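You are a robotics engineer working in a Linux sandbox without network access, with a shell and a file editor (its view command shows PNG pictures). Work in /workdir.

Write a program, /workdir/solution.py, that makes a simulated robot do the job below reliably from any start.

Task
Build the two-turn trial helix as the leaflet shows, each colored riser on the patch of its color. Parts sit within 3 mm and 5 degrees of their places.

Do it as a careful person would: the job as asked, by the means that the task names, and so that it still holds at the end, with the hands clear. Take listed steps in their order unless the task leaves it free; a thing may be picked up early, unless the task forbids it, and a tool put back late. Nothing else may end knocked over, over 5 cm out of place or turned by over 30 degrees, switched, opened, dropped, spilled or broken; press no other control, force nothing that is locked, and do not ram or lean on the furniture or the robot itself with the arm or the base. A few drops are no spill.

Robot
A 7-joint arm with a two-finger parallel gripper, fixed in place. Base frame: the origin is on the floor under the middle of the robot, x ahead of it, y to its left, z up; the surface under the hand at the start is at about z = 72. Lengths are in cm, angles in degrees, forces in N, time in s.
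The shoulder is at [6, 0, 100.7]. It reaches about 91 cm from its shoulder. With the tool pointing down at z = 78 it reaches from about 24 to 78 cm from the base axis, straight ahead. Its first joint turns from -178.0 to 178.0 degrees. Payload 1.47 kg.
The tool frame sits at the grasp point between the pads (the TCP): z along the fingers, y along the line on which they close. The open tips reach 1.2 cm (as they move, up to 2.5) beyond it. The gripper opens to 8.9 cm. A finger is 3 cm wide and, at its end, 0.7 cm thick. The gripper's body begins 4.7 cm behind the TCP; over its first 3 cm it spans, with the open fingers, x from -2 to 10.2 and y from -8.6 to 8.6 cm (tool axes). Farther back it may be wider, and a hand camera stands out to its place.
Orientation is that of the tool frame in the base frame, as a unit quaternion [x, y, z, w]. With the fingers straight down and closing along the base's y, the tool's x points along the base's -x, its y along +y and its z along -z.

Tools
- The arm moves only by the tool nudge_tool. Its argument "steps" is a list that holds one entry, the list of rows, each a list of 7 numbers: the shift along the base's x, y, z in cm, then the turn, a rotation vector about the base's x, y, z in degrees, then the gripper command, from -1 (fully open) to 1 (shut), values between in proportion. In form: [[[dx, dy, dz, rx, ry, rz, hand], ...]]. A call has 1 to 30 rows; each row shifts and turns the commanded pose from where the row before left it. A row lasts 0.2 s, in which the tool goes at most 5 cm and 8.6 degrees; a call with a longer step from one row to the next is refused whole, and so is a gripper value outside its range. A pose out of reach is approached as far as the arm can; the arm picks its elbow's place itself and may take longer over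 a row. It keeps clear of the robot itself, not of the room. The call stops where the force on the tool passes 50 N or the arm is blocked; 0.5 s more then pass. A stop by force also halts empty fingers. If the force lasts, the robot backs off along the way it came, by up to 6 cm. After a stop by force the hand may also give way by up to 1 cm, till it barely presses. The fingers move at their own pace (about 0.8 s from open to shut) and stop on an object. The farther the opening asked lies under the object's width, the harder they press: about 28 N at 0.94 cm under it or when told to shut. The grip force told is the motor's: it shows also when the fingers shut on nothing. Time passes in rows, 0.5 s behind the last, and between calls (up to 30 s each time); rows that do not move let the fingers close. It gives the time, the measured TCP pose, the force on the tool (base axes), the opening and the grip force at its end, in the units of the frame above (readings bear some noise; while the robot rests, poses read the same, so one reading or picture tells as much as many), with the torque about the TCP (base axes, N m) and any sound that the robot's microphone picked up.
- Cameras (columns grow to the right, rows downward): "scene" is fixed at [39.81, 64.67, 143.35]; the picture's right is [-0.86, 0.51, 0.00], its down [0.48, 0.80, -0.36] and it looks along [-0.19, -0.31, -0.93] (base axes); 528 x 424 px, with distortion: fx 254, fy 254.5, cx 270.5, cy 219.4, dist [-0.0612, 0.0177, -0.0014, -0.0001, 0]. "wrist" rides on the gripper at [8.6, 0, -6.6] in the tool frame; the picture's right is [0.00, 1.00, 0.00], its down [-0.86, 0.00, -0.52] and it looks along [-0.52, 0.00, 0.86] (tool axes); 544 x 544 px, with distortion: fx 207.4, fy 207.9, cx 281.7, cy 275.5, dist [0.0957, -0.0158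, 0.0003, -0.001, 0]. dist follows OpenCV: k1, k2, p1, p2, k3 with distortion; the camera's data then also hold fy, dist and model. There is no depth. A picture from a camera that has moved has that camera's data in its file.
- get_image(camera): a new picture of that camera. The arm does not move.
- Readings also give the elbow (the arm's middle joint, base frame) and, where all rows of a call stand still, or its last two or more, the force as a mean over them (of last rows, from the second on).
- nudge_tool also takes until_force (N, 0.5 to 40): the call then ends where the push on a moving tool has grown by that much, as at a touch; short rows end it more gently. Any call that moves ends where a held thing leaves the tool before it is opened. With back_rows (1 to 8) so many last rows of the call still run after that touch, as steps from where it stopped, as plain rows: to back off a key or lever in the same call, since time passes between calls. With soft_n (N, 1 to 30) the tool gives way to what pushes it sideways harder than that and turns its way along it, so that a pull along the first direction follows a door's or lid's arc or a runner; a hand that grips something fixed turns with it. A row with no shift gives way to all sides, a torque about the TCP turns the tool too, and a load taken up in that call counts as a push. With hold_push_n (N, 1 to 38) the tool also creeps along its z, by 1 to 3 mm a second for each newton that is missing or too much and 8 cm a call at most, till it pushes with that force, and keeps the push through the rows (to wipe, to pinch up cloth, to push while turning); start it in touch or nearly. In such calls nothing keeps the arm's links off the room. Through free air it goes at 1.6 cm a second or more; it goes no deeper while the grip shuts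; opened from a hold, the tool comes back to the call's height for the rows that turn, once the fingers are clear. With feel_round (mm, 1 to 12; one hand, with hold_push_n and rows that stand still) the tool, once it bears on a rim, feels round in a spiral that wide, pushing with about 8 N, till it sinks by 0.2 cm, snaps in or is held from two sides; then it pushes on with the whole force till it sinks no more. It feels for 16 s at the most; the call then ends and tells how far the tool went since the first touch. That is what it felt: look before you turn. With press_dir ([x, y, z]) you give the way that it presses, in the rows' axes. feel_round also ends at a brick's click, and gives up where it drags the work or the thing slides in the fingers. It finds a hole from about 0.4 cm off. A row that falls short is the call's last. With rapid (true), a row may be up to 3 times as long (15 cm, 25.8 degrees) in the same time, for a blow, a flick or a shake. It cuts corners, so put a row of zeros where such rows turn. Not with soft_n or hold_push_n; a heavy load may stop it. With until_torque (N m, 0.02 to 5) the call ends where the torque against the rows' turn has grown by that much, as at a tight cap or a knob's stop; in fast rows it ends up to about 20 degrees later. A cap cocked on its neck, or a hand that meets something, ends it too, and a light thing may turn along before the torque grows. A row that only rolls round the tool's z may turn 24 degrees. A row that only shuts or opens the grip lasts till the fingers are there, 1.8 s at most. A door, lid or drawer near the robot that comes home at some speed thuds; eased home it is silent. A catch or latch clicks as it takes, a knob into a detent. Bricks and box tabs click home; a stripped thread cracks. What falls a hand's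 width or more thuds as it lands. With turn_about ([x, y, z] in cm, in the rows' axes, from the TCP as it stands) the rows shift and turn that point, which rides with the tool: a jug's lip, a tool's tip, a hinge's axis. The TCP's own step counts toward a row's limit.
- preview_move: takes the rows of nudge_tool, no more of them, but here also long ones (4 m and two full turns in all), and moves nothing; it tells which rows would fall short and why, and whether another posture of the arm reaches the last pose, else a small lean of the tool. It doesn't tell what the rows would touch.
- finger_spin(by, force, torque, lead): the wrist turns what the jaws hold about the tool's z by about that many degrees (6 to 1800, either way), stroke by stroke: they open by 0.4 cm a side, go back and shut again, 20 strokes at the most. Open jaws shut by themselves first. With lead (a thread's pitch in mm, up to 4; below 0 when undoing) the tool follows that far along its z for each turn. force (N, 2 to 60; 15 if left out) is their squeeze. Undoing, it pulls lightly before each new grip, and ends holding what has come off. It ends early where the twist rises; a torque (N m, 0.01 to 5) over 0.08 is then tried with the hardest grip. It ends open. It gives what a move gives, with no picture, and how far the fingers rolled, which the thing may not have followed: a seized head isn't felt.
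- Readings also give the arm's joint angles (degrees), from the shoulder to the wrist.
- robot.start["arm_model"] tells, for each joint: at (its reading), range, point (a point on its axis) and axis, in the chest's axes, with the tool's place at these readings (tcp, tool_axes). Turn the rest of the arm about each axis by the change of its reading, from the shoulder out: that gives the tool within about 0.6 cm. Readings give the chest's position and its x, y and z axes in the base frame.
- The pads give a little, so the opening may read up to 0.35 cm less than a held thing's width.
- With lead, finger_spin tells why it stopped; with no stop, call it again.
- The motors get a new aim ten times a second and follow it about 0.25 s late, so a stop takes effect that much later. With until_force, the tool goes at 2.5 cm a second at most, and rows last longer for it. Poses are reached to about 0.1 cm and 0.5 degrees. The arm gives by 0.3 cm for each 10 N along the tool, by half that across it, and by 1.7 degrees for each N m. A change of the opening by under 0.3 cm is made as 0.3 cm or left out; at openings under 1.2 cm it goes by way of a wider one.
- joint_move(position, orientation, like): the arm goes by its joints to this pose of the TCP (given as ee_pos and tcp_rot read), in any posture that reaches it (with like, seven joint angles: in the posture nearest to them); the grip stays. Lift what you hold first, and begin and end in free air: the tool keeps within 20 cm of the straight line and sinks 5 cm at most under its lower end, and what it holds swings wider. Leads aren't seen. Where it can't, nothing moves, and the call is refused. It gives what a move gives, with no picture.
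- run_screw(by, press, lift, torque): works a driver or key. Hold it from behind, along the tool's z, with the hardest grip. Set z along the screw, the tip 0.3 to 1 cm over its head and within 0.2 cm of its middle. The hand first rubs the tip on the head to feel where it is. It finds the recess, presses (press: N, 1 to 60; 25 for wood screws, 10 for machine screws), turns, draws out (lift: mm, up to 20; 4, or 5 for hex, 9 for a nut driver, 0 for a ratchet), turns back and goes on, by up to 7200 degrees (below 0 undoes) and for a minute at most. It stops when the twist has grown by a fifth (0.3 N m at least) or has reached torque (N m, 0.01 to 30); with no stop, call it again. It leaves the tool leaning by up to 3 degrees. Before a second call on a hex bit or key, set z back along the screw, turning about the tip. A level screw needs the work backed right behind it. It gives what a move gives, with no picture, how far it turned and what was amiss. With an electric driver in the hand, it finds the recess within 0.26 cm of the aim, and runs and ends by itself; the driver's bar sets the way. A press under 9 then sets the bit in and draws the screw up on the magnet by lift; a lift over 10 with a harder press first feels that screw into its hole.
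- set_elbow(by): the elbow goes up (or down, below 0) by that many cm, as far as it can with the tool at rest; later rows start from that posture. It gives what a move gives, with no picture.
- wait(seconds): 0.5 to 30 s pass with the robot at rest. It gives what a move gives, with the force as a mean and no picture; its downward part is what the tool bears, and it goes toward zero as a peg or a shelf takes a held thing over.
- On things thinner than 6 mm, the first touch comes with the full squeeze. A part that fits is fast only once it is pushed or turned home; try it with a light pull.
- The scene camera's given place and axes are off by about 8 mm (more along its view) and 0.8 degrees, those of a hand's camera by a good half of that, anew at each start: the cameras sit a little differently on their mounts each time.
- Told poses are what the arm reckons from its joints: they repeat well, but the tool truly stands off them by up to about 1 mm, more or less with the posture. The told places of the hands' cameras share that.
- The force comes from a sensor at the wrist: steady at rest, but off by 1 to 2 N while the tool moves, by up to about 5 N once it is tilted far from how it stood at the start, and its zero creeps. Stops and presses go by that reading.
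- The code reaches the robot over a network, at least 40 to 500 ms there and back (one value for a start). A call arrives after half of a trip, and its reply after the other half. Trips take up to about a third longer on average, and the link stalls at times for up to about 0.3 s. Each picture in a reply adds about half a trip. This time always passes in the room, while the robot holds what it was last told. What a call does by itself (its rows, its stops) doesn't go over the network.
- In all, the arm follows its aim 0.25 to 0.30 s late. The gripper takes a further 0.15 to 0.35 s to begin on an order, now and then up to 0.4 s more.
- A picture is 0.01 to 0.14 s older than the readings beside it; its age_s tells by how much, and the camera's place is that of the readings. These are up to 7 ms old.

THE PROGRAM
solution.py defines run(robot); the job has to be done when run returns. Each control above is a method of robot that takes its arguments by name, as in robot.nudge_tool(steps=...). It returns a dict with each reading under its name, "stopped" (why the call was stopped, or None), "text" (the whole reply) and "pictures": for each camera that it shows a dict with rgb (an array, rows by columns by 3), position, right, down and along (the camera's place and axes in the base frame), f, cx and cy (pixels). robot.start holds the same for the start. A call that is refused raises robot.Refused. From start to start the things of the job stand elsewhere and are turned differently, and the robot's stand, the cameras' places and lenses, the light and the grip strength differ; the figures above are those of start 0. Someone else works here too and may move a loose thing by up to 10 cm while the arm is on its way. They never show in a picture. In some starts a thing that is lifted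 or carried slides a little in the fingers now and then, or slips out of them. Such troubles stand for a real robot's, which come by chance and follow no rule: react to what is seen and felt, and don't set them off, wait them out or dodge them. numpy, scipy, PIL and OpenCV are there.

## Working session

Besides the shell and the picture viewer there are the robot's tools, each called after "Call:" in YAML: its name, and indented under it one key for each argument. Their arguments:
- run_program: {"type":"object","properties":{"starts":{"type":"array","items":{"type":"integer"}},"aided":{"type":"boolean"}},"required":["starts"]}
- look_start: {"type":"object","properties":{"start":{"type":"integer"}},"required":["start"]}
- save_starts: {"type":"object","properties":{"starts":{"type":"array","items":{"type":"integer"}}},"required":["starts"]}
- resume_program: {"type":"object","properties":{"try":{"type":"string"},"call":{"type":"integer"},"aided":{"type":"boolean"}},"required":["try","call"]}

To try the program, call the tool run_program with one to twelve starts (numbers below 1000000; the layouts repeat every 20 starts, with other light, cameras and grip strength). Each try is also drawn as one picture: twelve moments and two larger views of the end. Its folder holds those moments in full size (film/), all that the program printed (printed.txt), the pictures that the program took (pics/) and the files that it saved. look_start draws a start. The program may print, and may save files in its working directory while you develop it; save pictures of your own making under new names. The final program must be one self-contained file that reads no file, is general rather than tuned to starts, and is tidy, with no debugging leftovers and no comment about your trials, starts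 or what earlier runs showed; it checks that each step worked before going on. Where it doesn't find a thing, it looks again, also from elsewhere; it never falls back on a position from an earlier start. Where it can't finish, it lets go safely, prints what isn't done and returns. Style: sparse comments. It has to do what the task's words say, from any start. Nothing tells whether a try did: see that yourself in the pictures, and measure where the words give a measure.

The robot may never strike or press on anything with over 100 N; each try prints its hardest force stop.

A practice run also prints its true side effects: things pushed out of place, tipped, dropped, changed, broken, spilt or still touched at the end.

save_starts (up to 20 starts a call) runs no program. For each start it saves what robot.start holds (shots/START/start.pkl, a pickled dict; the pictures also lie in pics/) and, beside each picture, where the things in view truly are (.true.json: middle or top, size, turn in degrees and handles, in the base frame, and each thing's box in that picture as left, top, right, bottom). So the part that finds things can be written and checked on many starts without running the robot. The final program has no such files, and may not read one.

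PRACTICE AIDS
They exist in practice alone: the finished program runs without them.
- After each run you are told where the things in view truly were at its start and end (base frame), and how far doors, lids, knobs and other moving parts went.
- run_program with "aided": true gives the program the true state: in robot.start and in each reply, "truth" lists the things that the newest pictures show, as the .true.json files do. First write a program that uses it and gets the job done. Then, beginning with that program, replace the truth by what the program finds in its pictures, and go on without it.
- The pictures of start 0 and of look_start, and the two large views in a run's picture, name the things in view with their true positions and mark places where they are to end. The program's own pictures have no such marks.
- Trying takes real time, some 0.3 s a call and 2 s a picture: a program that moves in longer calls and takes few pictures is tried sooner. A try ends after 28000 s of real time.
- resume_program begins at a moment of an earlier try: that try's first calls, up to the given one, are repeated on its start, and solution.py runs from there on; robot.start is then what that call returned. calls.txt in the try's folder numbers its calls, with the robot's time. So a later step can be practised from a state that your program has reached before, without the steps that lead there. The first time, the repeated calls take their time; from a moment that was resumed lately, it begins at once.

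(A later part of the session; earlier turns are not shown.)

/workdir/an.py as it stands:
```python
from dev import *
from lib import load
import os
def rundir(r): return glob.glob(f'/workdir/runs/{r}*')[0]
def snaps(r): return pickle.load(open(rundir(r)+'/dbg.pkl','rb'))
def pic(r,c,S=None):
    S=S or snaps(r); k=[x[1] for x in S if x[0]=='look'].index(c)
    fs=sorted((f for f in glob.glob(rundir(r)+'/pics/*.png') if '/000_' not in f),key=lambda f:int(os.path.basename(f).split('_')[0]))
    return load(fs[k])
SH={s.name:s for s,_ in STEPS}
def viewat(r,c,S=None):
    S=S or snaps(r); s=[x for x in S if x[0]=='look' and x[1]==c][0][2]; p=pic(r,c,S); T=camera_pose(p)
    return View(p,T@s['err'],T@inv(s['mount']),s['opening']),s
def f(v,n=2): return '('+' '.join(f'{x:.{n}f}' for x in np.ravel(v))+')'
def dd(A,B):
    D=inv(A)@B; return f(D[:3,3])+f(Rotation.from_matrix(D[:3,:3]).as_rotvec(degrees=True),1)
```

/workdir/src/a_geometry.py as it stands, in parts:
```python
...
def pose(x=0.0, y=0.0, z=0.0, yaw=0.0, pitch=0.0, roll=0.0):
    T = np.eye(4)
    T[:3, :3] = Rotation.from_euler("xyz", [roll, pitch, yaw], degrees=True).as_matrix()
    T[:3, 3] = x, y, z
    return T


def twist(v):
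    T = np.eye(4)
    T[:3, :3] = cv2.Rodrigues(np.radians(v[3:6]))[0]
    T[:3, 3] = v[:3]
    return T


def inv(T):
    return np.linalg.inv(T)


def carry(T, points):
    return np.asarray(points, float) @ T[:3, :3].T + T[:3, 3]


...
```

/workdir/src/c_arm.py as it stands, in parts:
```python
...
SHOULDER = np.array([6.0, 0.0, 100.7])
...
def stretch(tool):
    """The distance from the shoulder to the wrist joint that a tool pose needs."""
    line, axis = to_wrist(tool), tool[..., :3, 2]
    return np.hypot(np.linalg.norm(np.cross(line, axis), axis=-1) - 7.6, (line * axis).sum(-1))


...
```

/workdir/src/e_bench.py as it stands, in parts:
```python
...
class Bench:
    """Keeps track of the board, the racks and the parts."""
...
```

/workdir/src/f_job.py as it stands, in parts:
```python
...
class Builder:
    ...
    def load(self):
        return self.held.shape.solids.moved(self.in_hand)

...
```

```bash
cd /workdir && cat src/b_vision.py
```

```text
# ---------------------------------------------------------------- seeing

def camera_pose(picture):
    T = np.eye(4)
    axes = np.array([picture["right"], picture["down"], picture["along"]], float).T
    T[:3, :3] = Rotation.from_matrix(axes).as_matrix()
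    T[:3, 3] = picture["position"]
    return T


class View:
    """A picture with its camera's pose and, for the wrist camera, the hand that stands in it."""

    def __init__(self, picture, camera, tool=None, opening=FULL_OPENING):
        self.rgb = np.asarray(picture["rgb"], np.float32)
        self.camera, self.tool, self.opening = camera, tool, opening
        self.focal = np.array([picture["f"], picture.get("fy", picture["f"])])
        self.centre = np.array([picture["cx"], picture["cy"]])
        self.dist = picture.get("dist", np.zeros(5))
        self.hand = Solids() if tool is None else hand_solids(opening).moved(tool)
        self.colours = {}

    def project(self, points):
        local = (points - self.camera[:3, 3]) @ self.camera[:3, :3]
        depth = np.maximum(local[..., 2], 1e-3)
        x, y = local[..., 0] / depth, local[..., 1] / depth
        r = x * x + y * y
        k1, k2, p1, p2, k3 = self.dist
        radial = np.where(r < 2.8, 1 + r * (k1 + r * (k2 + r * k3)), 10.0)
        bent = np.stack([x * radial + 2 * p1 * x * y + p2 * (r + 2 * x * x),
                         y * radial + p1 * (r + 2 * y * y) + 2 * p2 * x * y], -1)
        return np.clip(bent * self.focal + self.centre, -1e4, 1e4)

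    def inside(self, pixels, border=5):
        return ((pixels > border) & (pixels < np.array(self.rgb.shape[1::-1]) - 1 - border)).all(-1)

    def shows(self, points, blockers):
        seen = self.inside(self.project(points))
        seen[seen] = ~Solids.join([blockers, self.hand.grown(0.1)]).hide(self.camera[:3, 3], points[seen])
        return seen

    def hand_outlines(self):
        clouds = [self.project(Solids(T, half).skin(1.0)) for T, half in zip(self.hand.frames, self.hand.halves)]
        clouds = [pixels[self.inside(pixels, -150)].astype(np.int32) for pixels in clouds]
        return [cv2.convexHull(pixels) for pixels in clouds if len(pixels)]

    def colour(self, name):
        """How much each pixel looks like that colour, from 0 to 1."""
        if name not in self.colours:
            soft = cv2.GaussianBlur(self.rgb, (0, 0), 0.7) + 10
            a, b, spread_a, spread_b = CHROMA[name]
            like = np.exp(-0.5 * ((np.log(soft[..., 0] / soft[..., 1]) - a) / spread_a) ** 2
                          - 0.5 * ((np.log(soft[..., 2] / soft[..., 1]) - b) / spread_b) ** 2)
            light = soft.mean(2) / np.percentile(soft[::4, ::4].mean(2), 85)
            if name in ("white", "wood"):
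                like *= np.minimum(light, 1.3) ** 2
            if name == "black":
                like *= np.clip((0.62 - light) / 0.2, 0, 1)
            for outline in self.hand_outlines:
                cv2.fillConvexPoly(like, outline, float("nan"))
            self.colours[name] = like
        return self.colours[name]

    def ridges(self):
        """The picture's edges, blurred, as the cosine and sine of twice their direction."""
        soft = cv2.GaussianBlur(self.rgb, (0, 0), 0.8)
        gx, gy = (cv2.Sobel(soft, -1, *order) / (8 * soft.mean(2, keepdims=True) + 320) for order in ((1, 0), (0, 1)))
        doubled = np.dstack([(gy * gy - gx * gx).mean(2), (-2 * gx * gy).mean(2)])
        doubled /= np.linalg.norm(doubled, axis=2, keepdims=True) + 0.02 ** 2
        for outline in self.hand_outlines:
            cv2.fillConvexPoly(doubled, outline, (0, 0))
        return 2 * cv2.GaussianBlur(doubled, (0, 0), 2.2) - 1.4 * cv2.GaussianBlur(doubled, (0, 0), 7)

    def visible(self, edges, blockers):
        to_eye = unit(self.camera[:3, 3] - edges[:, :3])
        facing = np.stack([(edges[:, 6:9] * to_eye).sum(1), (edges[:, 9:12] * to_eye).sum(1)])
        grazing = ((facing > 0) & (facing < 0.1)).any(0)
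        seen = (facing.max(0) > 0.15) & ~grazing & (np.abs((edges[:, 3:6] * to_eye).sum(1)) < 0.96)
        seen[seen] = self.shows(edges[seen, :3] + 0.12 * to_eye[seen], blockers)
        return seen

    def profile(self, edges, reach):
        """Looks across each edge sample in half pixels: its pixel, its normal and the contrast on the way."""
        pixels = self.project(edges[:, :3])
        along = unit(self.project(edges[:, :3] + 0.01 * edges[:, 3:6]) - pixels)
        normal = np.c_[along[:, 1], -along[:, 0]]
        steps = np.arange(-reach - 1, reach + 1.01, 0.5)
        colours = 0
        for side in (-1, 0, 1):
            at = ((pixels + side * along)[:, None] + steps[:, None] * normal[:, None]).astype(np.float32)
            colours = colours + cv2.remap(self.rgb, at, None, cv2.INTER_CUBIC, borderMode=cv2.BORDER_REPLICATE) / 3
        change = colours[:, 2:] - colours[:, :-2]
        signed = np.where((edges[:, 12:] == WOOD_LEFT) & (reach > 3), change[..., 0] - change[..., 2], change.mean(2))
        slope = np.where(edges[:, 12:] == PLAIN, np.sqrt((change ** 2).mean(2)), np.maximum(signed, 0))
        return pixels, normal, slope, colours[:, 2:-2].mean(2) + 40

    def match(self, edges, reach):
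        """The picture's edge nearest to each edge sample: pixel, normal, offset and contrast."""
        pixels, normal, slope, light = self.profile(edges, reach)
        steps = np.arange(-reach, reach + 0.01, 0.5)
        before, here, after = slope[:, :-2], slope[:, 1:-1], slope[:, 2:]
        contrast = here / light * ((here >= before) & (here > after))
        appeal = contrast / (contrast + 0.05) * np.exp(-0.7 * (steps / reach) ** 2)
        best = np.arange(len(edges)), appeal.argmax(1)
        bend = np.minimum(before[best] - 2 * here[best] + after[best], -1e-6)
        offset = steps[best[1]] + 0.25 * np.clip((before[best] - after[best]) / bend, -1, 1)
        return pixels + offset[:, None] * normal, normal, offset, contrast[best]


def sharp(contrast):
    return np.clip((contrast - 0.012) / 0.04, 0, 1)


def support(normals, offsets, contrast, play):
    """How well each edge sample is borne out, if its picture may be off by `play` pixels as a whole."""
    shifts = play * np.array(list(itertools.product((-1, -0.5, 0, 0.5, 1), repeat=2)))
    shares = sharp(contrast) * np.exp(-((offsets - shifts @ normals.T) / 0.7) ** 2)
    return shares[shares.sum(1).argmax()]


def scan(profiles, slopes, spread):
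    """Tries many small moves at once and gives the one that puts most edge samples on edges."""
    contrast = np.concatenate([slope[:, 1:-1] / light for _, _, slope, light in profiles]).astype(np.float32)
    rows = np.random.default_rng(0).permutation(len(contrast))[:260]
    appeal, slopes = (contrast / (contrast + 0.06))[rows], slopes[rows]
    rng, moves, last = np.random.default_rng(0), np.zeros((1, len(spread))), appeal.shape[1] - 1
    for scatter, blur in ((1.1, 3.5), (0.4, 2.5), (0.18, 1.8), (0.08, 1.2)):
        moves = np.vstack([moves, moves[np.arange(1200) % len(moves)] + rng.normal(size=(1200, len(spread))) * spread * scatter])
        columns = np.clip(2 * moves @ slopes.T + last / 2 + 0.5, 0, last).astype(int)
        worth = gaussian_filter1d(appeal, blur)[np.arange(len(rows)), columns].mean(1)
        moves = moves[np.argsort(0.002 * ((moves / spread) ** 2).sum(1) - worth)[:40]]
    return moves[0]


def fit(edges, views, place, spread, blockers, span, reaches=()):
    """Finds the x for which the edges, posed by place(x, view), lie on the pictures' edges.

    It searches `span` pixels wide. Gives x, the share of the visible edge samples that the pictures
    bear out, and their number.
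    """
    spread = np.array(spread, float)
    x = np.zeros(len(spread))

    def sighted():
        chosen = [(v, edges[v.visible(moved_edges(place(x, v), edges), blockers(place(x, v), v))]) for v in views]
        return [(v, e) for v, e in chosen if len(e)]

    def across(method, reach):
        return [method(v, moved_edges(place(x, v), e), reach) for v, e in seen]

    def linearised(marks):
        def residuals(at):
            return np.concatenate([((v.project(carry(place(at, v), e[:, :3])) - m[0]) * m[1]).sum(1)
                                   for (v, e), m in zip(seen, marks)])

        start = residuals(x)
        return start, np.stack([(residuals(x + step) - start) / 0.01 for step in np.eye(len(x)) * 0.01], 1)

    seen = sighted()
    if seen and span:
        profiles = across(View.profile, span)
        x = scan(profiles, linearised(profiles)[1], spread)
        seen = sighted()
    if not seen:
        return x, 0.0, 0
    for reach in (*reaches, 4, 3, 2, 1.5):
        matches = across(View.match, reach)
        start, slopes = linearised(matches)
        trust, step = sharp(np.concatenate([m[3] for m in matches])), np.zeros(len(x))
        for scale in (0.6, 0.35, 0.2, 0.2):
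            weights = trust / (1 + ((start + slopes @ step) / (scale * reach)) ** 2) ** 2
            step = -np.linalg.solve((slopes.T * weights) @ slopes + np.diag(spread ** -2),
                                    (slopes.T * weights) @ start + x / spread ** 2)
        x = x + step
    shares = np.concatenate([support(*m[1:], 1.0 * (len(views) > 1)) for m in across(View.match, 2)])
    return x, shares.mean(), len(shares)


class Sighting:
    def __init__(self, at, score, count):
        self.at, self.score, self.count = at, score, count


def track(shape, guess, views, others, spread, span=0, pivot=None):
    """Fits a part near the guess; the spread counts along and about the pivot's axes."""
    pivot = guess if pivot is None else pivot
    rest = inv(pivot) @ guess

    def place(x, view=None):
        return pivot @ twist(x) @ rest

    def blockers(T, view):
        return Solids.join([others, shape.solids.grown(-0.03).moved(T)])

    x, score, count = fit(shape.edges, views, place, spread, blockers, span)
    return Sighting(place(x), score, count)


def propose(shape, views, frame, extent):
    """Likely upright poses of a part that stands at the frame's height, from its colours seen from above."""
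    cell = 0.7 if shape is BOARD else 0.3
    xs, ys = (np.arange(-half - shape.size, half + shape.size, cell) for half in extent)
    plane = carry(raised(frame, shape.top), np.stack([*np.meshgrid(xs, ys), np.zeros((len(ys), len(xs)))], -1))
    sums = np.zeros((len(shape.prints), *plane.shape[:2]), np.float32)
    total = np.full(plane.shape[:2], 0.01, np.float32)
    for view in views:
        pixels = view.project(plane).astype(np.float32)
        steep = unit(view.camera[:3, 3] - plane)[..., 2] ** 4
        likes = np.array([cv2.remap(view.colour(name), pixels, None, cv2.INTER_LINEAR, borderValue=float("nan"))
                          for name, _ in shape.prints])
        weight = steep * np.isfinite(likes[0])
        sums += np.nan_to_num(likes) * weight
        total += weight
    half = int((shape.size + 0.9) / cell)
    ticks = np.arange(-half, half + 1) * cell
    patch = np.stack([*np.meshgrid(ticks, ticks), np.zeros((len(ticks), len(ticks)))], -1)
    best, best_yaw = np.full(total.shape, -np.inf), np.zeros(total.shape)
    for yaw in np.arange(0, 360 / len(shape.turns), 4 if shape.size > 5 else 10):
        response = 0
        for like, (_, weights) in zip(sums / total, shape.prints):
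            w = weights(carry(pose(yaw=-yaw), patch))
            kernel = (w > 0) / (w > 0).sum() - (w < 0) / (w < 0).sum()
            response = response + cv2.filter2D(like, -1, kernel.astype(np.float32)) / len(shape.prints)
        best_yaw[response > best] = yaw
        best = np.maximum(best, response)
    best[(np.abs(ys)[:, None] > extent[1]) | (np.abs(xs) > extent[0])] = -np.inf
    while best.max() > 0.1:
        row, column = np.unravel_index(best.argmax(), best.shape)
        yield frame @ pose(xs[column], ys[row], yaw=best_yaw[row, column])
        best[np.hypot(xs - xs[column], (ys - ys[row])[:, None]) < min(shape.size, 3.0)] = -np.inf


def best_views(views, point, count):
    around = point + np.array([(0, 0, 0), (2, 0, 0), (-2, 0, 0), (0, 2, 0), (0, -2, 0)])

    def worth(view):
        line = view.camera[:3, 3] - point
        return view.shows(around, Solids()).mean() ** 2 * line[2] / (line @ line)

    return [view for view in sorted(views, key=worth, reverse=True)[:count] if worth(view) > 0]


def slide_to_holes(at, views, others, span):
    """An arc fits its own circle anywhere; its two holes tell where on the circle it lies."""
    rings = np.concatenate([ring((x, y, z + ARC.top - RISE / 2)) for x, y, z in ARC.holes])
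    slides = [at @ pose(*on_arc(RADIUS, a, ARC.top), yaw=a) for a in np.arange(-span, span + 0.1, 0.4)]
    edges = np.concatenate([moved_edges(T, rings) for T in slides])
    support = 0
    for view in views:
        _, _, offset, contrast = view.match(edges, 3)
        seen = view.shows(edges[:, :3], others)
        support = support + seen * np.minimum(contrast, 0.15) * np.exp(-(offset / 1.8) ** 2)
    return slides[np.reshape(support, (len(slides), -1)).sum(1).argmax()]


def tint(shape, at, views, others):
    """How well the faces that the light falls on show the part's colour, from 0 to 1."""
    points, normals = carry(at, shape.faces[0]), shape.faces[1] @ at[:3, :3].T
    points, colour, likes = points[normals[:, 2] > 0.55], shape.prints[0][0], []
    for view in views:
        shown = view.shows(points, Solids.join([others, shape.solids.moved(at)]))
        columns, rows = view.project(points[shown]).round().astype(int).T
        likes.extend(view.colour(colour)[rows, columns])
    likes = np.array(likes)[np.isfinite(likes)]
    return min(1.0, likes.mean() / {"white": 0.6, "wood": 0.15, "orange": 0.12}.get(colour, 0.25)) if len(likes) > 3 else 1.0


def taken(shape, at, solids):
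    """Whether a part could not lie there, because something else does."""
    solids = solids.near(at[:3, 3], shape.size + 6)
    core = Solids(shape.solids.frames, np.maximum(shape.solids.halves - 0.4, 0.01)).skin(0.7)
    return solids.clearance(carry(at, shape.skin)) < -0.55 or (solids.distances(carry(at, core)) < 0).mean() > 0.2


def best(*sightings):
    return max(sightings, key=lambda s: s.score)


def settle(shape, guess, views, others):
    """The best fit near a rough guess."""
    def attempt(start, spread, span):
        found = track(shape, start, views, others, spread, span, start @ middle)
        found.score *= tint(shape, found.at, views, others)
        return found

    middle = pose(z=shape.top)
    wide = (0.5, 0.5, 0.3, 1.5, 2, 3) if shape is ARC else (0.5, 0.5, 0.3, 4, 4, 6)
    near = attempt(guess, np.multiply(wide, 0.2), 6)
    if near.score > 0.8:
        return near
    found = best(near, attempt(guess, wide, 24))
    if shape is ARC:
        return best(found, attempt(slide_to_holes(found.at, views, others, 36), np.multiply(wide, 0.5), 10))
    for yaw, roll in itertools.product((0, -25, 25), (0, -18, 18)):
        if found.score < 0.7 and (yaw or roll):
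            found = best(found, attempt(guess @ middle @ pose(yaw=yaw, roll=roll) @ inv(middle), wide, 24))
    return best(found, attempt(found.at, wide, 10))


def track_in_hand(shape, guess, view):
    """Fits a held part, which can slide between the pads and turn about their common axis."""
    def attempt(start):
        return track(shape, start, [view], Solids(), (0.4, 0.1, 0.3, 1.0, 4, 2 if shape is ARC else 1.0), 30, view.tool)

    steady = track(shape, guess, [view], Solids(), (0.025, 0.1, 0.025, 1.0, 0.5, 1.0), 0, view.tool)
    found = attempt(guess)
    if shape is ARC:
        found = best(found, attempt(slide_to_holes(found.at, [view], Solids(), 12)))
    for x, z, pitch in itertools.product((0, -0.9, 0.9), (0, 0.6), (0, -12, 12)):
        if max(found.score, steady.score) < 0.7:
            found = best(found, attempt(view.tool @ pose(x, 0, z, pitch=pitch) @ inv(view.tool) @ guess))
    return steady if steady.score > found.score - (0.08 if shape.size < 3 else 0.0) else found


# ---------------------------------------------------------------- finding a part that has tumbled

def spread_out(points, count):
    """Indices of points that lie far apart."""
    chosen, distances = [0], np.full(len(points), np.inf)
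    while len(chosen) < min(count, len(points)):
        distances = np.minimum(distances, np.linalg.norm(points - points[chosen[-1]], axis=1))
        chosen.append(int(distances.argmax()))
    return np.array(chosen)


def sphere(count):
    """Evenly spread directions, from straight up to straight down."""
    z, angle = 1 - (2 * np.arange(count) + 1) / count, 2.39996 * np.arange(count)
    return np.c_[np.sqrt(1 - z * z) * np.cos(angle), np.sqrt(1 - z * z) * np.sin(angle), z]


DIRECTIONS = sphere(72)[:36]


def evidence(shape, views, known, corner, counts, cell):
    """For each voxel: how much the views show an edge along each direction there, and the part's colour."""
    maps = [np.dstack([view.ridges(), np.minimum(view.colour(shape.prints[0][0]), 1)]) for view in views]
    xs, ys = np.meshgrid(np.arange(counts[0]) * cell, np.arange(counts[1]) * cell, indexing="ij")
    fields = np.zeros((len(DIRECTIONS) + 1, counts[2], *xs.shape), np.int16)
    for level in range(counts[2]):
        points = carry(corner, np.stack([xs, ys, np.full(xs.shape, level * cell)], -1))
        tensor, colours = 0, []
        for view, image in zip(views, maps):
            found = cv2.remap(image, view.project(points).astype(np.float32), None, cv2.INTER_LINEAR,
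                              borderValue=(0, 0, float("nan")))
            ray = unit(points - view.camera[:3, 3])
            right = unit(np.cross(view.camera[:3, 1], ray))
            u, w = ((axis @ corner[:3, :3] @ DIRECTIONS.T).astype(np.float32) for axis in (right, np.cross(ray, right)))
            tensor = tensor + found[..., :1] * (u * u - w * w) + found[..., 1:2] * 2 * u * w
            colours.append(np.nan_to_num(found[..., 2], nan=0.3))
        layer = np.dstack([tensor / len(views), np.sort(colours, axis=0)[1:-2].mean(0) - 0.3])
        slab = known.only(np.abs(known.frames[:, 2, 3] - points[0, 0, 2]) < known.extents()[:, 2] + 0.4)
        room = slab.distances(points.reshape(-1, 3)).reshape(*xs.shape, 1)
        layer = np.where(room < -0.35, -0.5, np.where(room < 0.2, np.minimum(layer, 0.1), layer))
        fields[:, level] = np.moveaxis(layer, 2, 0) * 200
    return fields


def sweep(shape, views, known, frame, extent):
    """Tries a part in all attitudes and places over the frame's plane; gives the likeliest poses."""
    cell, step = (0.3, 22) if shape.size < 3 else (0.4, 13 if shape.size < 5 else 10)
    margin = int((shape.size + 1.5) / cell)
    nx, ny, nz = (np.array([2 * extent, 2 * extent, 13]) / cell).astype(int)
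    corner = frame @ pose(*(np.array([-extent, -extent, 0]) - margin * cell))
    fields = evidence(shape, views, known, corner, np.array([nx, ny, nz]) + 2 * margin, cell)
    edges = moved_edges(inv(shape.centre), shape.edges)
    faces, normals = carry(inv(shape.centre), shape.faces[0]), shape.faces[1]
    results = []
    for up in sphere(int(41253 / step ** 2)):
        if (len(shape.turns) > 1 and up[1] < -0.1) or (shape is ARC and (abs(up[1]) > 0.7 or abs(up[2]) < 0.4)):
            continue
        tilt = Rotation.align_vectors([UP], [up])[0].as_matrix()
        shown = edges[np.maximum(edges[:, 6:9] @ up, edges[:, 9:12] @ up) > 0.2]
        shown = shown[~shape.solids.moved(inv(shape.centre)).hide(100 * up, shown[:, :3] + 0.15 * up)]
        shown, lit = shown[spread_out(shown[:, :3], 56)], faces[normals @ up > 0.55]
        points = np.vstack([shown[:, :3], lit[spread_out(lit, 8 if shape is ARC else 20)]])
        for yaw in np.arange(0, 360, step):
            T = pose(yaw=yaw)
            T[:3, :3] = T[:3, :3] @ tilt
            channels = np.full(len(points), len(DIRECTIONS))
            channels[:len(shown)] = np.abs(shown[:, 3:6] @ T[:3, :3].T @ DIRECTIONS.T).argmax(1)
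            total = np.zeros((nz, nx, ny), np.int16)
            for channel, (i, j, k) in zip(channels, np.round(carry(T, points) / cell).astype(int) + margin):
                total += fields[channel, k:k + nz, i:i + nx, j:j + ny]
            k, i, j = np.unravel_index(total.argmax(), total.shape)
            results.append((total[k, i, j], corner @ pose(*(np.array([i, j, k]) + margin) * cell) @ T))
    poses = []
    for _, T in sorted(results, key=lambda result: -result[0]):
        if len(poses) < 24 and not any(close(T @ turn, other, 1.0, 1.5 * step) for other in poses for turn in shape.turns):
            poses.append(T)
    return [T @ inv(shape.centre) for T in poses]


def best_attitude(shape, guesses, views, others):
    """The best fit from several rough guesses, also with the part turned over."""
    def attempt(start, span):
        found = track(shape, start, views, others, (0.3, 0.3, 0.3, 5, 5, 5), span, start @ shape.centre)
        found.score *= 0 if taken(shape, found.at, others) else tint(shape, found.at, views, others)
        return found

    def weight(found):
        return (found.score - (0.4 if lean(found.at) < 120 else 0.44)) * found.count

    found = max((attempt(guess, 10) for guess in guesses), key=weight)
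    if shape is ARC:
        turned = [pose(*on_arc(RADIUS, a)[:2], RISE * a / 90, a) for a in range(-12, 13, 3)]
    else:
        rolls = (0, 90, 180, 270) if shape.size < 3 or shape.top > 3 else (0, 180)
        turned = [shape.centre @ pose(roll=roll) @ inv(shape.centre) for roll in rolls]
    return max(found, *(attempt(found.at @ T, 8) for T in turned), key=weight)
```

```bash
cd /workdir && ls runs | tr '\n' ' '; cat lg.sh; for d in runs/0{06,07,08,09,10,11,12,13}_*; do [ -f $d/dbg.txt ] && echo "$d $(grep -c 'picked w' $d/dbg.txt) picks; $(grep -c 'slipped' $d/dbg.txt) slips; $(tail -1 $d/dbg.txt | cut -c1-90)"; done
```

```text
002_start0 003_start0 004_start0 004_start1 004_start2 004_start3 004_start4 004_start5 004_start6 004_start7 004_start8 004_start9 005_start10 005_start11 005_start12 005_start13 005_start14 005_start15 005_start16 005_start17 005_start18 005_start19 006_start0 007_start0 008_start0 009_start0 010_start0 011_start0 012_start0 012_start1 012_start2 013_start0 013_start1 013_start2 014_start0 014_start14 014_start3 014_start9 #!/bin/sh
# condensed log
grep -v "align True\|seat vs\|in hand 0.[789]\|picked w" /workdir/runs/$1/dbg.txt | sed 's/roadbed //; s/stopped in row/row/; s/ *nudge//; s/  */ /g' | cut -c1-${2:-170}
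runs/006_start0 7 picks; 0 slips; [187   397s] real 366 cpu 44
runs/008_start0 4 picks; 0 slips; [125   265s] real 432 cpu 48
runs/010_start0 4 picks; 0 slips; [130   231s] real 312 cpu 21
runs/012_start0 20 picks; 0 slips; [509   946s] real 959 cpu 75
runs/012_start1 20 picks; 0 slips; [563   986s] real 952 cpu 96
runs/012_start2 18 picks; 2 slips; [627  1002s] real 951 cpu 96
runs/013_start0 19 picks; 0 slips; [752  1244s] real 929 cpu 192
runs/013_start1 19 picks; 0 slips; [674  1071s] real 842 cpu 137
runs/013_start2 18 picks; 0 slips; [616   940s] real 753 cpu 87
```

View /workdir/start0/pics/000_scene.png

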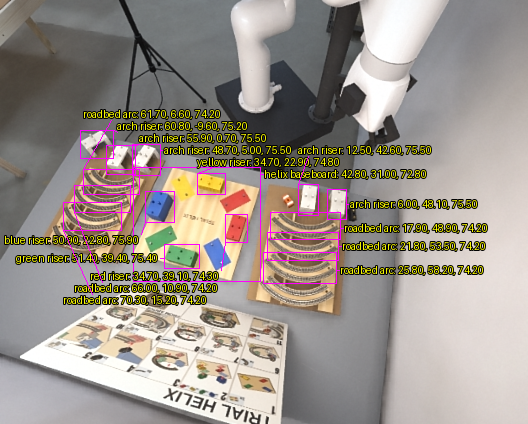

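```bash
cd /workdir && grep -n -B8 -A3 "slipped" runs/012_start2/dbg.txt | cut -c1-190 | head -50; cat calls.py
```

```text
112-[224   396s]   in hand 0.66/81 (0.04 -0.51 0.37)(-0.9 -0.2 0.0)
113-[224   396s]   inserted (0.04 -0.06 0.03)(-0.6 -0.3 0.3)
114-[228   401s]   align True (-0.04 -0.05 0.04) -0.04
115-[228   401s]   confirm (-0.02 -0.04 -0.09)(0.0 -0.1 -0.1) 0.79/92
116-[228   401s] === step 8 arch riser
117-[234   411s]   inspect moved (-0.00 -0.02 -0.09)(-0.5 -0.2 -0.1) lean 5.9 at (63.6 -8.5 72.3) hold 0.0 (0.0 0.0 2.6) tilt 0 w 4.0
118-[239   420s]   picked w 3.96
119-[240   421s]    nudge 3 F (-0.5 -0.1 0.2) w 2.68 z 85.81 stopped in row 3: the held thing left the tool 
120:[240   421s] !!! insert the part has slipped out of the fingers
121-[241   422s]   search (63.5 -8.6 84.8)
122-[250   434s] discover: missing []
123-[250   434s] === step 8 arch riser
124-[253   439s]   inspect moved (0.02 -0.01 -0.04)(-0.1 -0.2 -0.1) lean 6.0 at (65.2 -9.5 72.3) hold 0.0 (0.0 0.0 2.6) tilt 0 w 4.0
125-[258   447s]   picked w 4.0
126-[260   450s]    nudge 10 F (-0.2 -0.5 0.3) w 2.68 z 85.87 stopped in row 10: the held thing left the tool 
127:[260   450s] !!! insert the part has slipped out of the fingers
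128-[261   452s]   search (48.6 9.6 84.9)
129-[270   462s] discover: missing ['arch riser']
130-[270   462s] === step 8 arch riser
from an import *
S=snaps(sys.argv[1]); a,b=map(int,sys.argv[2:4])
for x in S:
    if a<=x[1]<=b:
        if x[0]=='look': print(x[1],'look'); continue
        r=x[3]; rows=np.array(x[2]['steps'][0]) if x[0]=='nudge' else np.zeros((0,7))
        print(x[1],x[0][:5],len(rows),f(rows[:,:6].sum(0),1),'->',r['time'],f(r['ee_pos']),'w',r['grip_width'],r['finger_force'],'F',f(r['ft_force'],1),(r['stopped'] or '')[:60],r.get('the tool went since the first touch',''),[v for k,v in r.items() if 'sound' in k or 'hear' in k])
```

```bash
cd /workdir && ./lg.sh 014_start3 150 | grep -v "RECOGNISE.* 0\.[0-4]\|search" | head -150
```

```text
[ 16 37s] calibrate True (-0.37 -0.36 0.11)(0.1 0.2 0.2) board (42.98 37.59 72.93)
[ 47 78s] survey: missing ['arc', 'arch riser', 'feeder terminal'] slots 7
[ 79 149s] survey: missing ['arc', 'arch riser', 'feeder terminal'] slots 7
[ 79 149s] === step 0 red riser
[ 85 182s] inspect 0.88 (0.08 -0.09 -0.02)(-0.0 0.0 0.0) lean 0.3 at (-0.1 11.5 0.9)
[ 85 182s] hold red ri 0.7 (-0.0 0.0 0.5) leans 0 0 w 4.0 
[ 93 192s] DROP 0 red riser
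[ 94 198s] !!! insert the part has slipped out of the fingers
[252 566s] RECOGNISE feeder terminal 0.71/597 (-9.6 43.7 1.4) up (-0.20 -0.08 0.98)
[252 566s] === step 0 red riser
[261 604s] inspect 0.78 (0.01 -0.05 -0.02)(-2.9 -0.2 -0.2) lean 0.8 at (-5.2 9.7 0.9)
[261 604s] hold red ri 1.8 (-2.0 0.0 0.5) leans 1 0 w 4.0 
[274 624s] 13 F (-0.5 -0.2 0.1) w 4.0 z 75.87 row 13: touch 
[275 624s] inserted (0.03 0.03 0.01)(0.1 -0.1 -0.2)
[279 630s] confirm (0.03 0.02 -0.01)(-0.0 0.1 -0.2) 0.95/64
[279 630s] === step 1 yellow riser
[285 641s] inspect 0.79 (0.00 -0.07 0.02)(-0.0 -0.8 0.2) lean 0.9 at (-11.5 -0.1 0.9)
[285 641s] hold yellow 0.7 (-1.0 0.0 0.7) leans 1 0 w 4.0 
[292 650s] DROP 1 yellow riser
[293 654s] !!! insert the part has slipped out of the fingers
[316 683s] === step 1 yellow riser
[324 724s] inspect 0.71 (0.07 0.02 0.05)(-0.5 0.6 0.2) lean 0.7 at (-11.7 -0.2 0.8)
[324 724s] hold yellow 0.7 (1.0 0.0 0.7) leans 1 0 w 4.0 
[337 746s] 13 F (-0.4 0.1 0.1) w 4.0 z 76.01 row 13: touch 
[338 746s] inserted (-0.00 0.00 0.03)(-0.1 0.3 0.2)
[342 752s] confirm (-0.01 0.01 -0.02)(-0.0 0.0 0.3) 0.90/75
[342 752s] === step 2 green riser
[348 760s] inspect 0.82 (-0.05 0.07 -0.02)(0.1 0.0 -0.0) lean 0.1 at (11.9 0.1 0.9)
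[348 760s] hold green 0.3 (-0.0 0.0 1.8) leans 0 0 w 4.0 
[356 770s] DROP 2 green riser
[357 779s] !!! insert the part has slipped out of the fingers
[377 803s] RECOGNISE green riser 0.51/486 (8.7 -8.0 3.1) up (-0.12 -0.01 0.99)
[397 855s] === step 2 green riser
[403 892s] inspect 0.78 (0.11 0.07 -0.01)(-0.2 -0.2 -0.0) lean 7.2 at (8.9 -8.1 1.3)
[403 892s] hold green 0.4 (-0.2 0.0 1.8) leans 1 8 w 4.0 
[417 911s] inserted (-0.08 -0.03 -0.05)(0.1 0.3 0.1)
[421 917s] confirm (-0.02 -0.02 -0.02)(0.1 -0.1 0.1) 0.85/82
[421 917s] === step 3 blue riser
[427 924s] inspect 0.78 (0.04 0.03 0.01)(1.3 -0.1 -0.4) lean 1.0 at (0.1 -11.4 0.9)
[427 924s] hold blue r 0.1 (-0.0 0.0 2.9) leans 1 0 w 4.0 
[441 946s] 13 F (-0.5 0.1 -0.1) w 4.0 z 79.05 row 9: touch 
[442 950s] 3 F (-0.5 -0.6 0.2) w 4.0 z 78.25 row 3: it sank and bears again, or is held from two sides 
[443 950s] inserted (-0.11 0.04 -0.04)(-0.1 0.4 -0.1)
[447 955s] confirm (-0.02 0.03 -0.01)(-0.3 -0.2 -0.1) 0.80/86
[447 955s] === step 4 arc
[454 975s] inspect 0.73 (0.13 -0.02 -0.11)(0.6 0.7 -0.1) lean 0.8 at (-2.2 -31.5 1.2)
[454 975s] hold roadbe 2.6 (-0.1 0.0 0.4) leans 1 0 w 4.1 
[470 1007s] inserted (-0.07 -0.05 -0.02)(0.0 0.1 0.1)
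[474 1012s] confirm (-0.07 -0.01 -0.00)(-0.0 -0.0 0.0) 0.88/159
[474 1012s] === step 5 arc
[480 1025s] inspect 0.69 (-0.10 -0.06 0.15)(-1.6 0.6 0.6) lean 0.8 at (3.8 -31.2 1.2)
[480 1025s] hold roadbe 1.4 (-0.1 -0.0 0.4) leans 1 0 w 4.1 
[487 1035s] DROP 5 arc
[488 1040s] !!! insert the part has slipped out of the fingers
[507 1063s] === step 5 arc
[514 1104s] inspect 0.72 (-0.16 -0.13 0.19)(-0.2 0.2 -0.1) lean 0.8 at (10.1 29.6 1.2)
[514 1104s] hold roadbe 3.4 (-0.1 -0.0 1.0) leans 1 0 w 4.1 
[529 1130s] inserted (0.01 0.01 0.05)(0.1 0.1 0.0)
[533 1135s] confirm (0.03 -0.00 0.00)(-0.0 0.1 0.0) 0.90/158
[533 1135s] === step 6 arc
[540 1153s] inspect 0.69 (-0.17 0.03 0.10)(0.1 0.3 -0.1) lean 0.9 at (16.2 29.4 1.2)
[540 1153s] hold roadbe 3.4 (0.1 0.1 0.4) leans 11 11 w 4.1 
[548 1163s] DROP 6 arc
[549 1169s] !!! insert the part has slipped out of the fingers
[768 1729s] === step 6 arc
[776 1771s] inspect 0.77 (-0.10 -0.04 0.11)(-0.7 0.9 -0.4) lean 1.0 at (16.1 -30.7 1.2)
[776 1771s] hold roadbe 5.3 (0.1 -0.2 0.4) leans 16 17 w 4.1 
[789 1795s] inserted (0.03 -0.05 0.01)(0.2 0.0 0.2)
[793 1800s] confirm (-0.02 -0.04 0.00)(0.1 0.1 0.2) 0.91/158
[793 1800s] === step 7 feeder terminal
[801 1822s] inspect 0.75 (-0.06 0.10 -0.05)(-0.1 0.1 1.1) lean 12.7 at (-9.7 43.5 0.4)
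[801 1822s] hold feeder 3.9 (0.1 -0.0 0.8) leans 6 8 w 1.8 PARK (-11.4 36.8 0.6) lean 0 -> 0
[806 1836s] !!! pick the fingers missed the feeder terminal
[807 1838s] === step 7 feeder terminal
[816 1862s] !!! inspect the feeder terminal is no longer in its place
[912 2096s] === step 7 feeder terminal
[919 2134s] inspect 0.83 (0.06 0.02 -0.03)(0.1 -0.2 0.8) lean 1.7 at (-6.4 48.2 -0.0)
[919 2134s] hold feeder 1.6 (-0.0 -1.3 0.5) leans 2 0 w 3.8 
[927 2145s] DROP 7 feeder terminal
[928 2150s] !!! insert the part has slipped out of the fingers
[949 2175s] RECOGNISE feeder terminal 0.65/533 (-9.2 26.2 1.5) up (-0.00 -0.01 1.00)
[949 2175s] === step 7 feeder terminal
[955 2199s] inspect 0.87 (0.02 -0.02 -0.01)(0.1 -0.0 -0.7) lean 0.7 at (-9.3 26.2 0.6)
[955 2199s] hold feeder 2.5 (-0.0 -1.3 0.8) leans 1 0 w 3.8 
[970 2226s] inserted (-0.06 -0.10 -0.12)(-0.3 0.2 0.3)
[974 2232s] confirm (-0.04 0.01 -0.02)(0.0 -0.0 0.2) 0.84/87
[974 2232s] === step 8 arch riser
[983 2247s] inspect 0.77 (-0.11 -0.03 -0.02)(-0.3 0.1 0.0) lean 5.4 at (-15.6 -33.5 0.3)
[983 2247s] hold arch r 0.3 (-0.0 0.0 2.6) leans 5 0 w 4.0 
[991 2258s] DROP 8 arch riser
[992 2263s] !!! insert the part has slipped out of the fingers
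[1014 2289s] RECOGNISE arch riser 0.61/611 (-12.3 -18.0 2.5) up (-0.02 1.00 -0.09)
[1014 2289s] === step 8 arch riser
[1016 2324s] !!! inspect the arm did not get to its aim
[1017 2326s] === step 8 arch riser
[1025 2348s] inspect 0.76 (0.02 -0.03 -0.04)(0.9 0.2 -0.6) lean 96.3 at (-12.6 -20.2 2.6)
[1025 2348s] hold arch r 14.2 (0.0 0.7 1.9) leans 22 52 w 7.3 PARK (-4.1 -29.3 0.6) lean 22 -> 0
[1031 2363s] set down
[1035 2374s] 18 F (-1.7 0.5 0.0) w 7.28 z 76.55 row 18: touch 
[1037 2377s] === step 8 arch riser
[1045 2389s] inspect 0.70 (0.09 0.86 -0.05)(0.1 -0.2 0.2) lean 0.3 at (-4.2 -30.1 0.6)
[1045 2389s] hold arch r 0.1 (0.0 0.0 2.6) leans 0 0 w 4.0 
[1060 2413s] inserted (-0.01 -0.04 -0.02)(0.2 -0.2 0.1)
[1064 2418s] confirm (-0.06 -0.06 -0.02)(0.2 -0.2 -0.1) 0.94/86
[1064 2418s] === step 9 arc
[1074 2437s] inspect 0.68 (0.02 -0.05 0.15)(-0.1 -0.2 0.5) lean 1.7 at (16.3 25.3 1.0)
[1074 2437s] hold roadbe 5.4 (-0.2 -2.0 0.8) leans 10 8 w 4.1 
[1092 2468s] inserted (-0.03 0.05 -0.08)(-0.0 0.3 0.1)
[1096 2473s] confirm (0.00 -0.03 -0.01)(-0.1 0.0 0.1) 0.93/160
[1096 2473s] === step 10 arch riser
[1103 2483s] inspect 0.80 (0.00 0.01 -0.01)(-0.0 0.2 0.3) lean 0.1 at (-12.5 -23.4 0.5)
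[1103 2483s] hold arch r 0.1 (-0.0 0.0 2.6) leans 0 0 w 4.0 
[1111 2493s] DROP 10 arch riser
[1112 2498s] !!! insert the part has slipped out of the fingers
[1353 3053s] === step 10 arch riser
[1361 3089s] inspect 0.72 (0.02 0.09 -0.04)(1.0 -0.4 -0.4) lean 0.4 at (-14.5 26.2 0.5)
[1361 3089s] hold arch r 0.1 (0.0 0.0 2.6) leans 0 0 w 4.0 
[1376 3112s] 13 F (-2.8 0.2 -0.7) w 3.95 z 81.05 row 8: touch 
[1377 3130s] 3 F (-10.1 6.8 7.0) w 3.95 z 80.41 
[1378 3130s] inserted (0.30 0.16 0.00)(-0.8 0.7 1.1)
[1382 3135s] confirm (0.04 -0.01 0.00)(0.1 0.3 0.9) 0.91/86
[1382 3135s] === step 11 arch riser
[1389 3144s] inspect 0.77 (0.14 -0.19 0.07)(-3.1 -0.0 0.2) lean 0.2 at (-11.7 -40.3 0.5)
[1389 3144s] hold arch r 0.1 (-0.0 0.0 2.6) leans 0 0 w 4.0 
[1397 3154s] DROP 11 arch riser
[1398 3159s] !!! insert the part has slipped out of the fingers
[1638 3646s] === step 11 arch riser
[1645 3670s] inspect 0.77 (-0.10 0.01 -0.00)(-0.1 0.1 0.2) lean 5.4 at (-15.7 42.2 0.4)
[1645 3670s] hold arch r 0.3 (-0.0 0.0 2.6) leans 5 0 w 4.0 
[1661 3697s] inserted (0.01 -0.03 -0.03)(0.1 0.2 -0.5)
[1665 3702s] confirm (-0.01 -0.03 -0.03)(0.1 0.1 -0.2) 0.87/86
[1665 3702s] === step 12 arch riser
[1665 3702s] !!! choices no loose arch riser is known
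[1897 4177s] === step 12 arch riser
[1897 4177s] !!! choices no loose arch riser is known
[2128 4707s] === step 12 arch riser
[2128 4707s] !!! choices no loose arch riser is known
[2356 5202s] === step 12 arch riser
[2356 5202s] !!! choices no loose arch riser is known
[2591 5669s] === step 12 arch riser
[2591 5669s] !!! choices no loose arch riser is known
[2826 6157s] === step 12 arch riser
[2826 6157s] !!! choices no loose arch riser is known
[3059 6604s] === step 12 arch riser
[3059 6604s] !!! choices no loose arch riser is known
[3289 7030s] === step 12 arch riser
[3289 7030s] !!! choices no loose arch riser is known
[3521 7467s] === step 12 arch riser
[3521 7467s] !!! choices no loose arch riser is known
[3753 7941s] === step 12 arch riser
```

```bash
cd /workdir && cat an.py dev.py | head -80; cat > t_a.py <<'E'
from an import *
import re
for st in (0,3,9,14):
    S=snaps(f'014_start{st}'); L=open(f'runs/014_start{st}/dbg.txt').read().split('\n')
    looks=[x for x in S if x[0]=='look']
    lk=looks[60][2]; b=Bench(None); b.table=lk['table']; b.slots=lk['slots']; C=inv(b.centre)
    print('start',st,'table in centre',f(carry(C,b.table[:3,3]),1),'shoulder',f(carry(C,SHOULDER),1))
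    for i,l in enumerate(L):
        if 'DROP' in l:
            c=int(l[1:l.index('s]')].split()[0])
            before=[x for x in S if x[0]=='nudge' and x[1]<=c][-1]; after=[x for x in S if x[0]=='nudge' and x[1]>c][0]
            nxt=[m for m in L[i:] if '=== step' in m][0]; c2=int(nxt[1:nxt.index('s]')].split()[0])
            print('  ',l[-22:],'from',f(carry(C,before[3]['ee_pos']),1),'after',f(carry(C,after[3]['ee_pos']),1),'calls',c2-c)
E
export OMP_NUM_THREADS=1 OPENBLAS_NUM_THREADS=1; python3 t_a.py
```

```text
from dev import *
from lib import load
import os
def rundir(r): return glob.glob(f'/workdir/runs/{r}*')[0]
def snaps(r): return pickle.load(open(rundir(r)+'/dbg.pkl','rb'))
def pic(r,c,S=None):
    S=S or snaps(r); k=[x[1] for x in S if x[0]=='look'].index(c)
    fs=sorted((f for f in glob.glob(rundir(r)+'/pics/*.png') if '/000_' not in f),key=lambda f:int(os.path.basename(f).split('_')[0]))
    return load(fs[k])
SH={s.name:s for s,_ in STEPS}
def viewat(r,c,S=None):
    S=S or snaps(r); s=[x for x in S if x[0]=='look' and x[1]==c][0][2]; p=pic(r,c,S); T=camera_pose(p)
    return View(p,T@s['err'],T@inv(s['mount']),s['opening']),s
def f(v,n=2): return '('+' '.join(f'{x:.{n}f}' for x in np.ravel(v))+')'
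def dd(A,B):
    D=inv(A)@B; return f(D[:3,3])+f(Rotation.from_matrix(D[:3,:3]).as_rotvec(degrees=True),1)
import sys,glob,pickle,time,json
src=''.join(open(f).read() for f in sorted(glob.glob('/workdir/src/[a-z]_*.py')))
exec(src)
from lib import sheet
MOUNT0=pose(8.65,0,-6.645,yaw=90,roll=-31.16)
def mkview(p,cal=np.eye(4)):
    T=camera_pose(p); return View(p,T@cal,T@inv(MOUNT0),p['grip_width'])
def draw(view,items,blockers=Solids(),s=2,crop=None):
    im=cv2.resize(view.rgb.astype(np.uint8),None,fx=s,fy=s,interpolation=cv2.INTER_CUBIC)
    for shape,T,*c in items:
        e=moved_edges(T,shape.edges); e=e[view.visible(e,Solids.join([blockers,Solids() if shape is ARC else shape.solids.grown(-.02).moved(T)]))]
        for u in (view.project(e[:,:3])+.5)*s-.5: cv2.circle(im,(int(round(u[0]*16)),int(round(u[1]*16))),14,c[0] if c else (0,255,255),-1,cv2.LINE_AA,4)
    if crop is not None:
        u=(view.project(np.array(crop[0]))*s).astype(int); h=crop[1]*s; im=cv2.copyMakeBorder(im,h,h,h,h,0)[max(0,u[1]):u[1]+2*h,max(0,u[0]):u[0]+2*h]
    return im
def survey(n): return pickle.load(open(glob.glob(f'/workdir/runs/00[45]_start{n}/log.pkl')[0],'rb'))
start 0 table in centre (-6.2 0.3 0.0) shoulder (-54.1 6.0 28.7)
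   s] DROP 1 yellow riser from (-17.7 1.7 6.4) after (-17.7 1.6 14.0) calls 28
   50s] DROP 8 arch riser from (-16.0 31.6 12.0) after (-14.7 13.9 14.5) calls 24
   1s] DROP 9 roadbed arc from (-9.8 -30.2 6.4) after (-9.8 -30.2 17.3) calls 21
   5s] DROP 11 arch riser from (-19.5 -29.9 13.1) after (-6.2 -16.7 15.6) calls 26
   5s] DROP 12 arch riser from (-18.9 38.7 14.7) after (-9.8 26.0 17.2) calls 23
   ] DROP 18 track bumper from (-18.4 25.3 3.7) after (-18.3 25.3 11.2) calls 24
start 3 table in centre (-8.4 -0.1 0.0) shoulder (-61.1 -2.0 28.7)
   192s] DROP 0 red riser from (-8.8 11.3 8.6) after (-16.2 8.5 11.1) calls 159
   s] DROP 1 yellow riser from (-20.0 -1.6 6.6) after (-19.9 -1.6 13.3) calls 24
   0s] DROP 2 green riser from (3.6 0.1 11.9) after (0.3 -8.6 14.4) calls 41
   5s] DROP 5 roadbed arc from (-4.1 -31.3 6.4) after (-4.1 -31.4 16.1) calls 20
   3s] DROP 6 roadbed arc from (7.1 29.2 11.9) after (6.1 20.4 14.4) calls 220
   DROP 7 feeder terminal from (-14.5 47.3 11.0) after (-15.1 28.6 13.5) calls 22
   58s] DROP 8 arch riser from (-23.9 -34.0 13.5) after (-20.9 -15.7 16.0) calls 23
   3s] DROP 10 arch riser from (-20.5 -23.8 12.0) after (-16.9 -9.3 14.4) calls 242
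   4s] DROP 11 arch riser from (-19.3 -40.8 13.0) after (-11.6 -28.2 15.5) calls 241
start 9 table in centre (-11.7 -0.7 0.0) shoulder (-65.2 3.9 28.5)
   197s] DROP 0 red riser from (-19.6 -9.8 8.7) after (-19.6 -9.8 9.7) calls 236
   3s] DROP 2 green riser from (-12.4 11.2 11.9) after (-4.8 8.3 14.3) calls 38
   89s] DROP 3 blue riser from (-0.4 -0.2 13.3) after (-7.5 2.4 15.8) calls 236
   8s] DROP 4 roadbed arc from (-9.3 -31.7 11.2) after (-9.4 -30.1 13.7) calls 102
   2s] DROP 10 arch riser from (-19.6 -29.9 8.1) after (-19.6 -29.9 17.0) calls 64
   9s] DROP 11 arch riser from (-19.3 -40.0 16.4) after (-15.4 -28.1 18.9) calls 63
   9s] DROP 12 arch riser from (-23.4 27.9 14.3) after (-22.1 18.6 16.7) calls 233
start 14 table in centre (1.9 -0.0 0.0) shoulder (-54.9 10.6 28.8)
   133s] DROP 0 red riser from (-9.6 0.2 8.9) after (-7.4 -6.5 11.3) calls 23
   2s] DROP 2 green riser from (2.0 12.0 8.1) after (2.1 11.9 18.0) calls 20
   38s] DROP 3 blue riser from (13.3 -0.3 9.5) after (13.3 -0.3 17.4) calls 23
   0s] DROP 4 roadbed arc from (9.0 31.1 11.9) after (6.6 16.6 14.3) calls 22
   0s] DROP 5 roadbed arc from (-9.3 -29.1 13.8) after (-0.2 -17.8 16.3) calls 22
   DROP 7 feeder terminal from (-11.0 45.0 12.5) after (-10.7 41.4 15.0) calls 25
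   80s] DROP 8 arch riser from (-20.8 43.2 14.2) after (-17.3 30.3 16.6) calls 243
   0s] DROP 10 arch riser from (-18.9 -20.6 15.3) after (-14.4 -18.8 17.7) calls 249
   0s] DROP 11 arch riser from (-21.1 -38.8 15.6) after (-12.4 -26.0 18.0) calls 223
   5s] DROP 12 arch riser from (-22.0 -28.4 15.1) after (-14.7 -10.7 17.5) calls 263
   s] DROP 14 roadbed arc from (-3.0 -29.0 6.4) after (-3.0 -29.0 17.2) calls 241
```

```bash
cd /workdir && ls shots | head -3; cat > t_a.py <<'E'
from an import *
st=pickle.load(open('shots/0/start.pkl','rb')); am=st['arm_model']
J=am['joints'] if isinstance(am,dict) and 'joints' in am else None
print(str(am)[:500])
def fk(q):
    T=np.eye(4)
    for j,a in zip(J,q):
        p=np.array(j['point'],float); R=twist([0,0,0,*(np.array(j['axis'])*(a-j['at']))]); T=T@pose(*p)@R@pose(*-p)
    return carry(T,am['tcp'])
for run in ('014_start0','013_start1'):
  S=snaps(run); prev=None; out=[]; held=False
  for x in S:
    if x[0]=='look': continue
    if x[0]=='joint_move':
        a,b=np.array(prev['joint angles']),np.array(x[3]['joint angles'])
        d=fk((a+b)/2)-(fk(a)+fk(b))/2
        out.append((abs(a[2]),np.hypot(*d[:2]),d[2],prev['grip_width']<8))
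    prev=x[3]
  out=np.array(out); print(run,len(out),'held',out[:,3].sum()); print(np.round(np.percentile(out,[0,50,90,100],axis=0),2)); print(np.round(out[out[:,3]>0],1).T)
E
export OMP_NUM_THREADS=1 OPENBLAS_NUM_THREADS=1; python3 t_a.py
```

```text
0
1
10
{'at': [89.51, -9.5, 0.31, 119.56, 0.05, 69.96, -90.3], 'range': [[-175.0, 175.0], [-116.0, 118.0], [-175.0, 175.0], [-3.0, 181.0], [-175.0, 175.0], [-95.0, 178.0], [-175.0, 175.0]], 'point': [[6.0, 0.0, 0.0], [6.0, 0.0, 0.0], [5.96, -4.84, 28.9], [5.97, 0.34, 29.76], [6.09, 35.17, 25.3], [6.09, 35.17, 25.3], [6.12, 42.77, 15.6]], 'axis': [[0.0, 0.0, 1.0], [-1.0, 0.0085, 0.0], [-0.0014, -0.1651, 0.9863], [-1.0, 0.0032, -0.0009], [0.0033, 0.9394, -0.3429], [-1.0, 0.0035, 0.0], [0.0, -0.0002, -1.0Traceback (most recent call last):
  File "/workdir/t_a.py", line 16, in <module>
    d=fk((a+b)/2)-(fk(a)+fk(b))/2
      ~~^^^^^^^^^
  File "/workdir/t_a.py", line 7, in fk
    for j,a in zip(J,q):
               ~~~^^^^^
TypeError: 'NoneType' object is not iterable
```

```bash
cd /workdir && sed -i "s/^J=am.*/J=[dict(point=p,axis=a,at=q) for p,a,q in zip(am['point'],am['axis'],am['at'])]/; /^print(str/d" t_a.py; export OMP_NUM_THREADS=1 OPENBLAS_NUM_THREADS=1; python3 t_a.py
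```

```text
014_start0 61 held 6.0
[[ 1.51e+01  0.00e+00 -1.45e+00  0.00e+00]
 [ 2.33e+01  2.00e-02  0.00e+00  0.00e+00]
 [ 3.54e+01  1.40e-01  2.20e-01  0.00e+00]
 [ 7.08e+01  2.08e+01  9.35e+00  1.00e+00]]
[[15.1 22.3 15.8 28.8 35.4 25.2]
 [ 0.   0.2  0.   0.1  0.1  0. ]
 [-0.  -0.4 -0.1  0.5  0.3  0.2]
 [ 1.   1.   1.   1.   1.   1. ]]Traceback (most recent call last):
  File "/workdir/t_a.py", line 14, in <module>
    a,b=np.array(prev['joint angles']),np.array(x[3]['joint angles'])
                 ~~~~^^^^^^^^^^^^^^^^
TypeError: 'NoneType' object is not subscriptable
```

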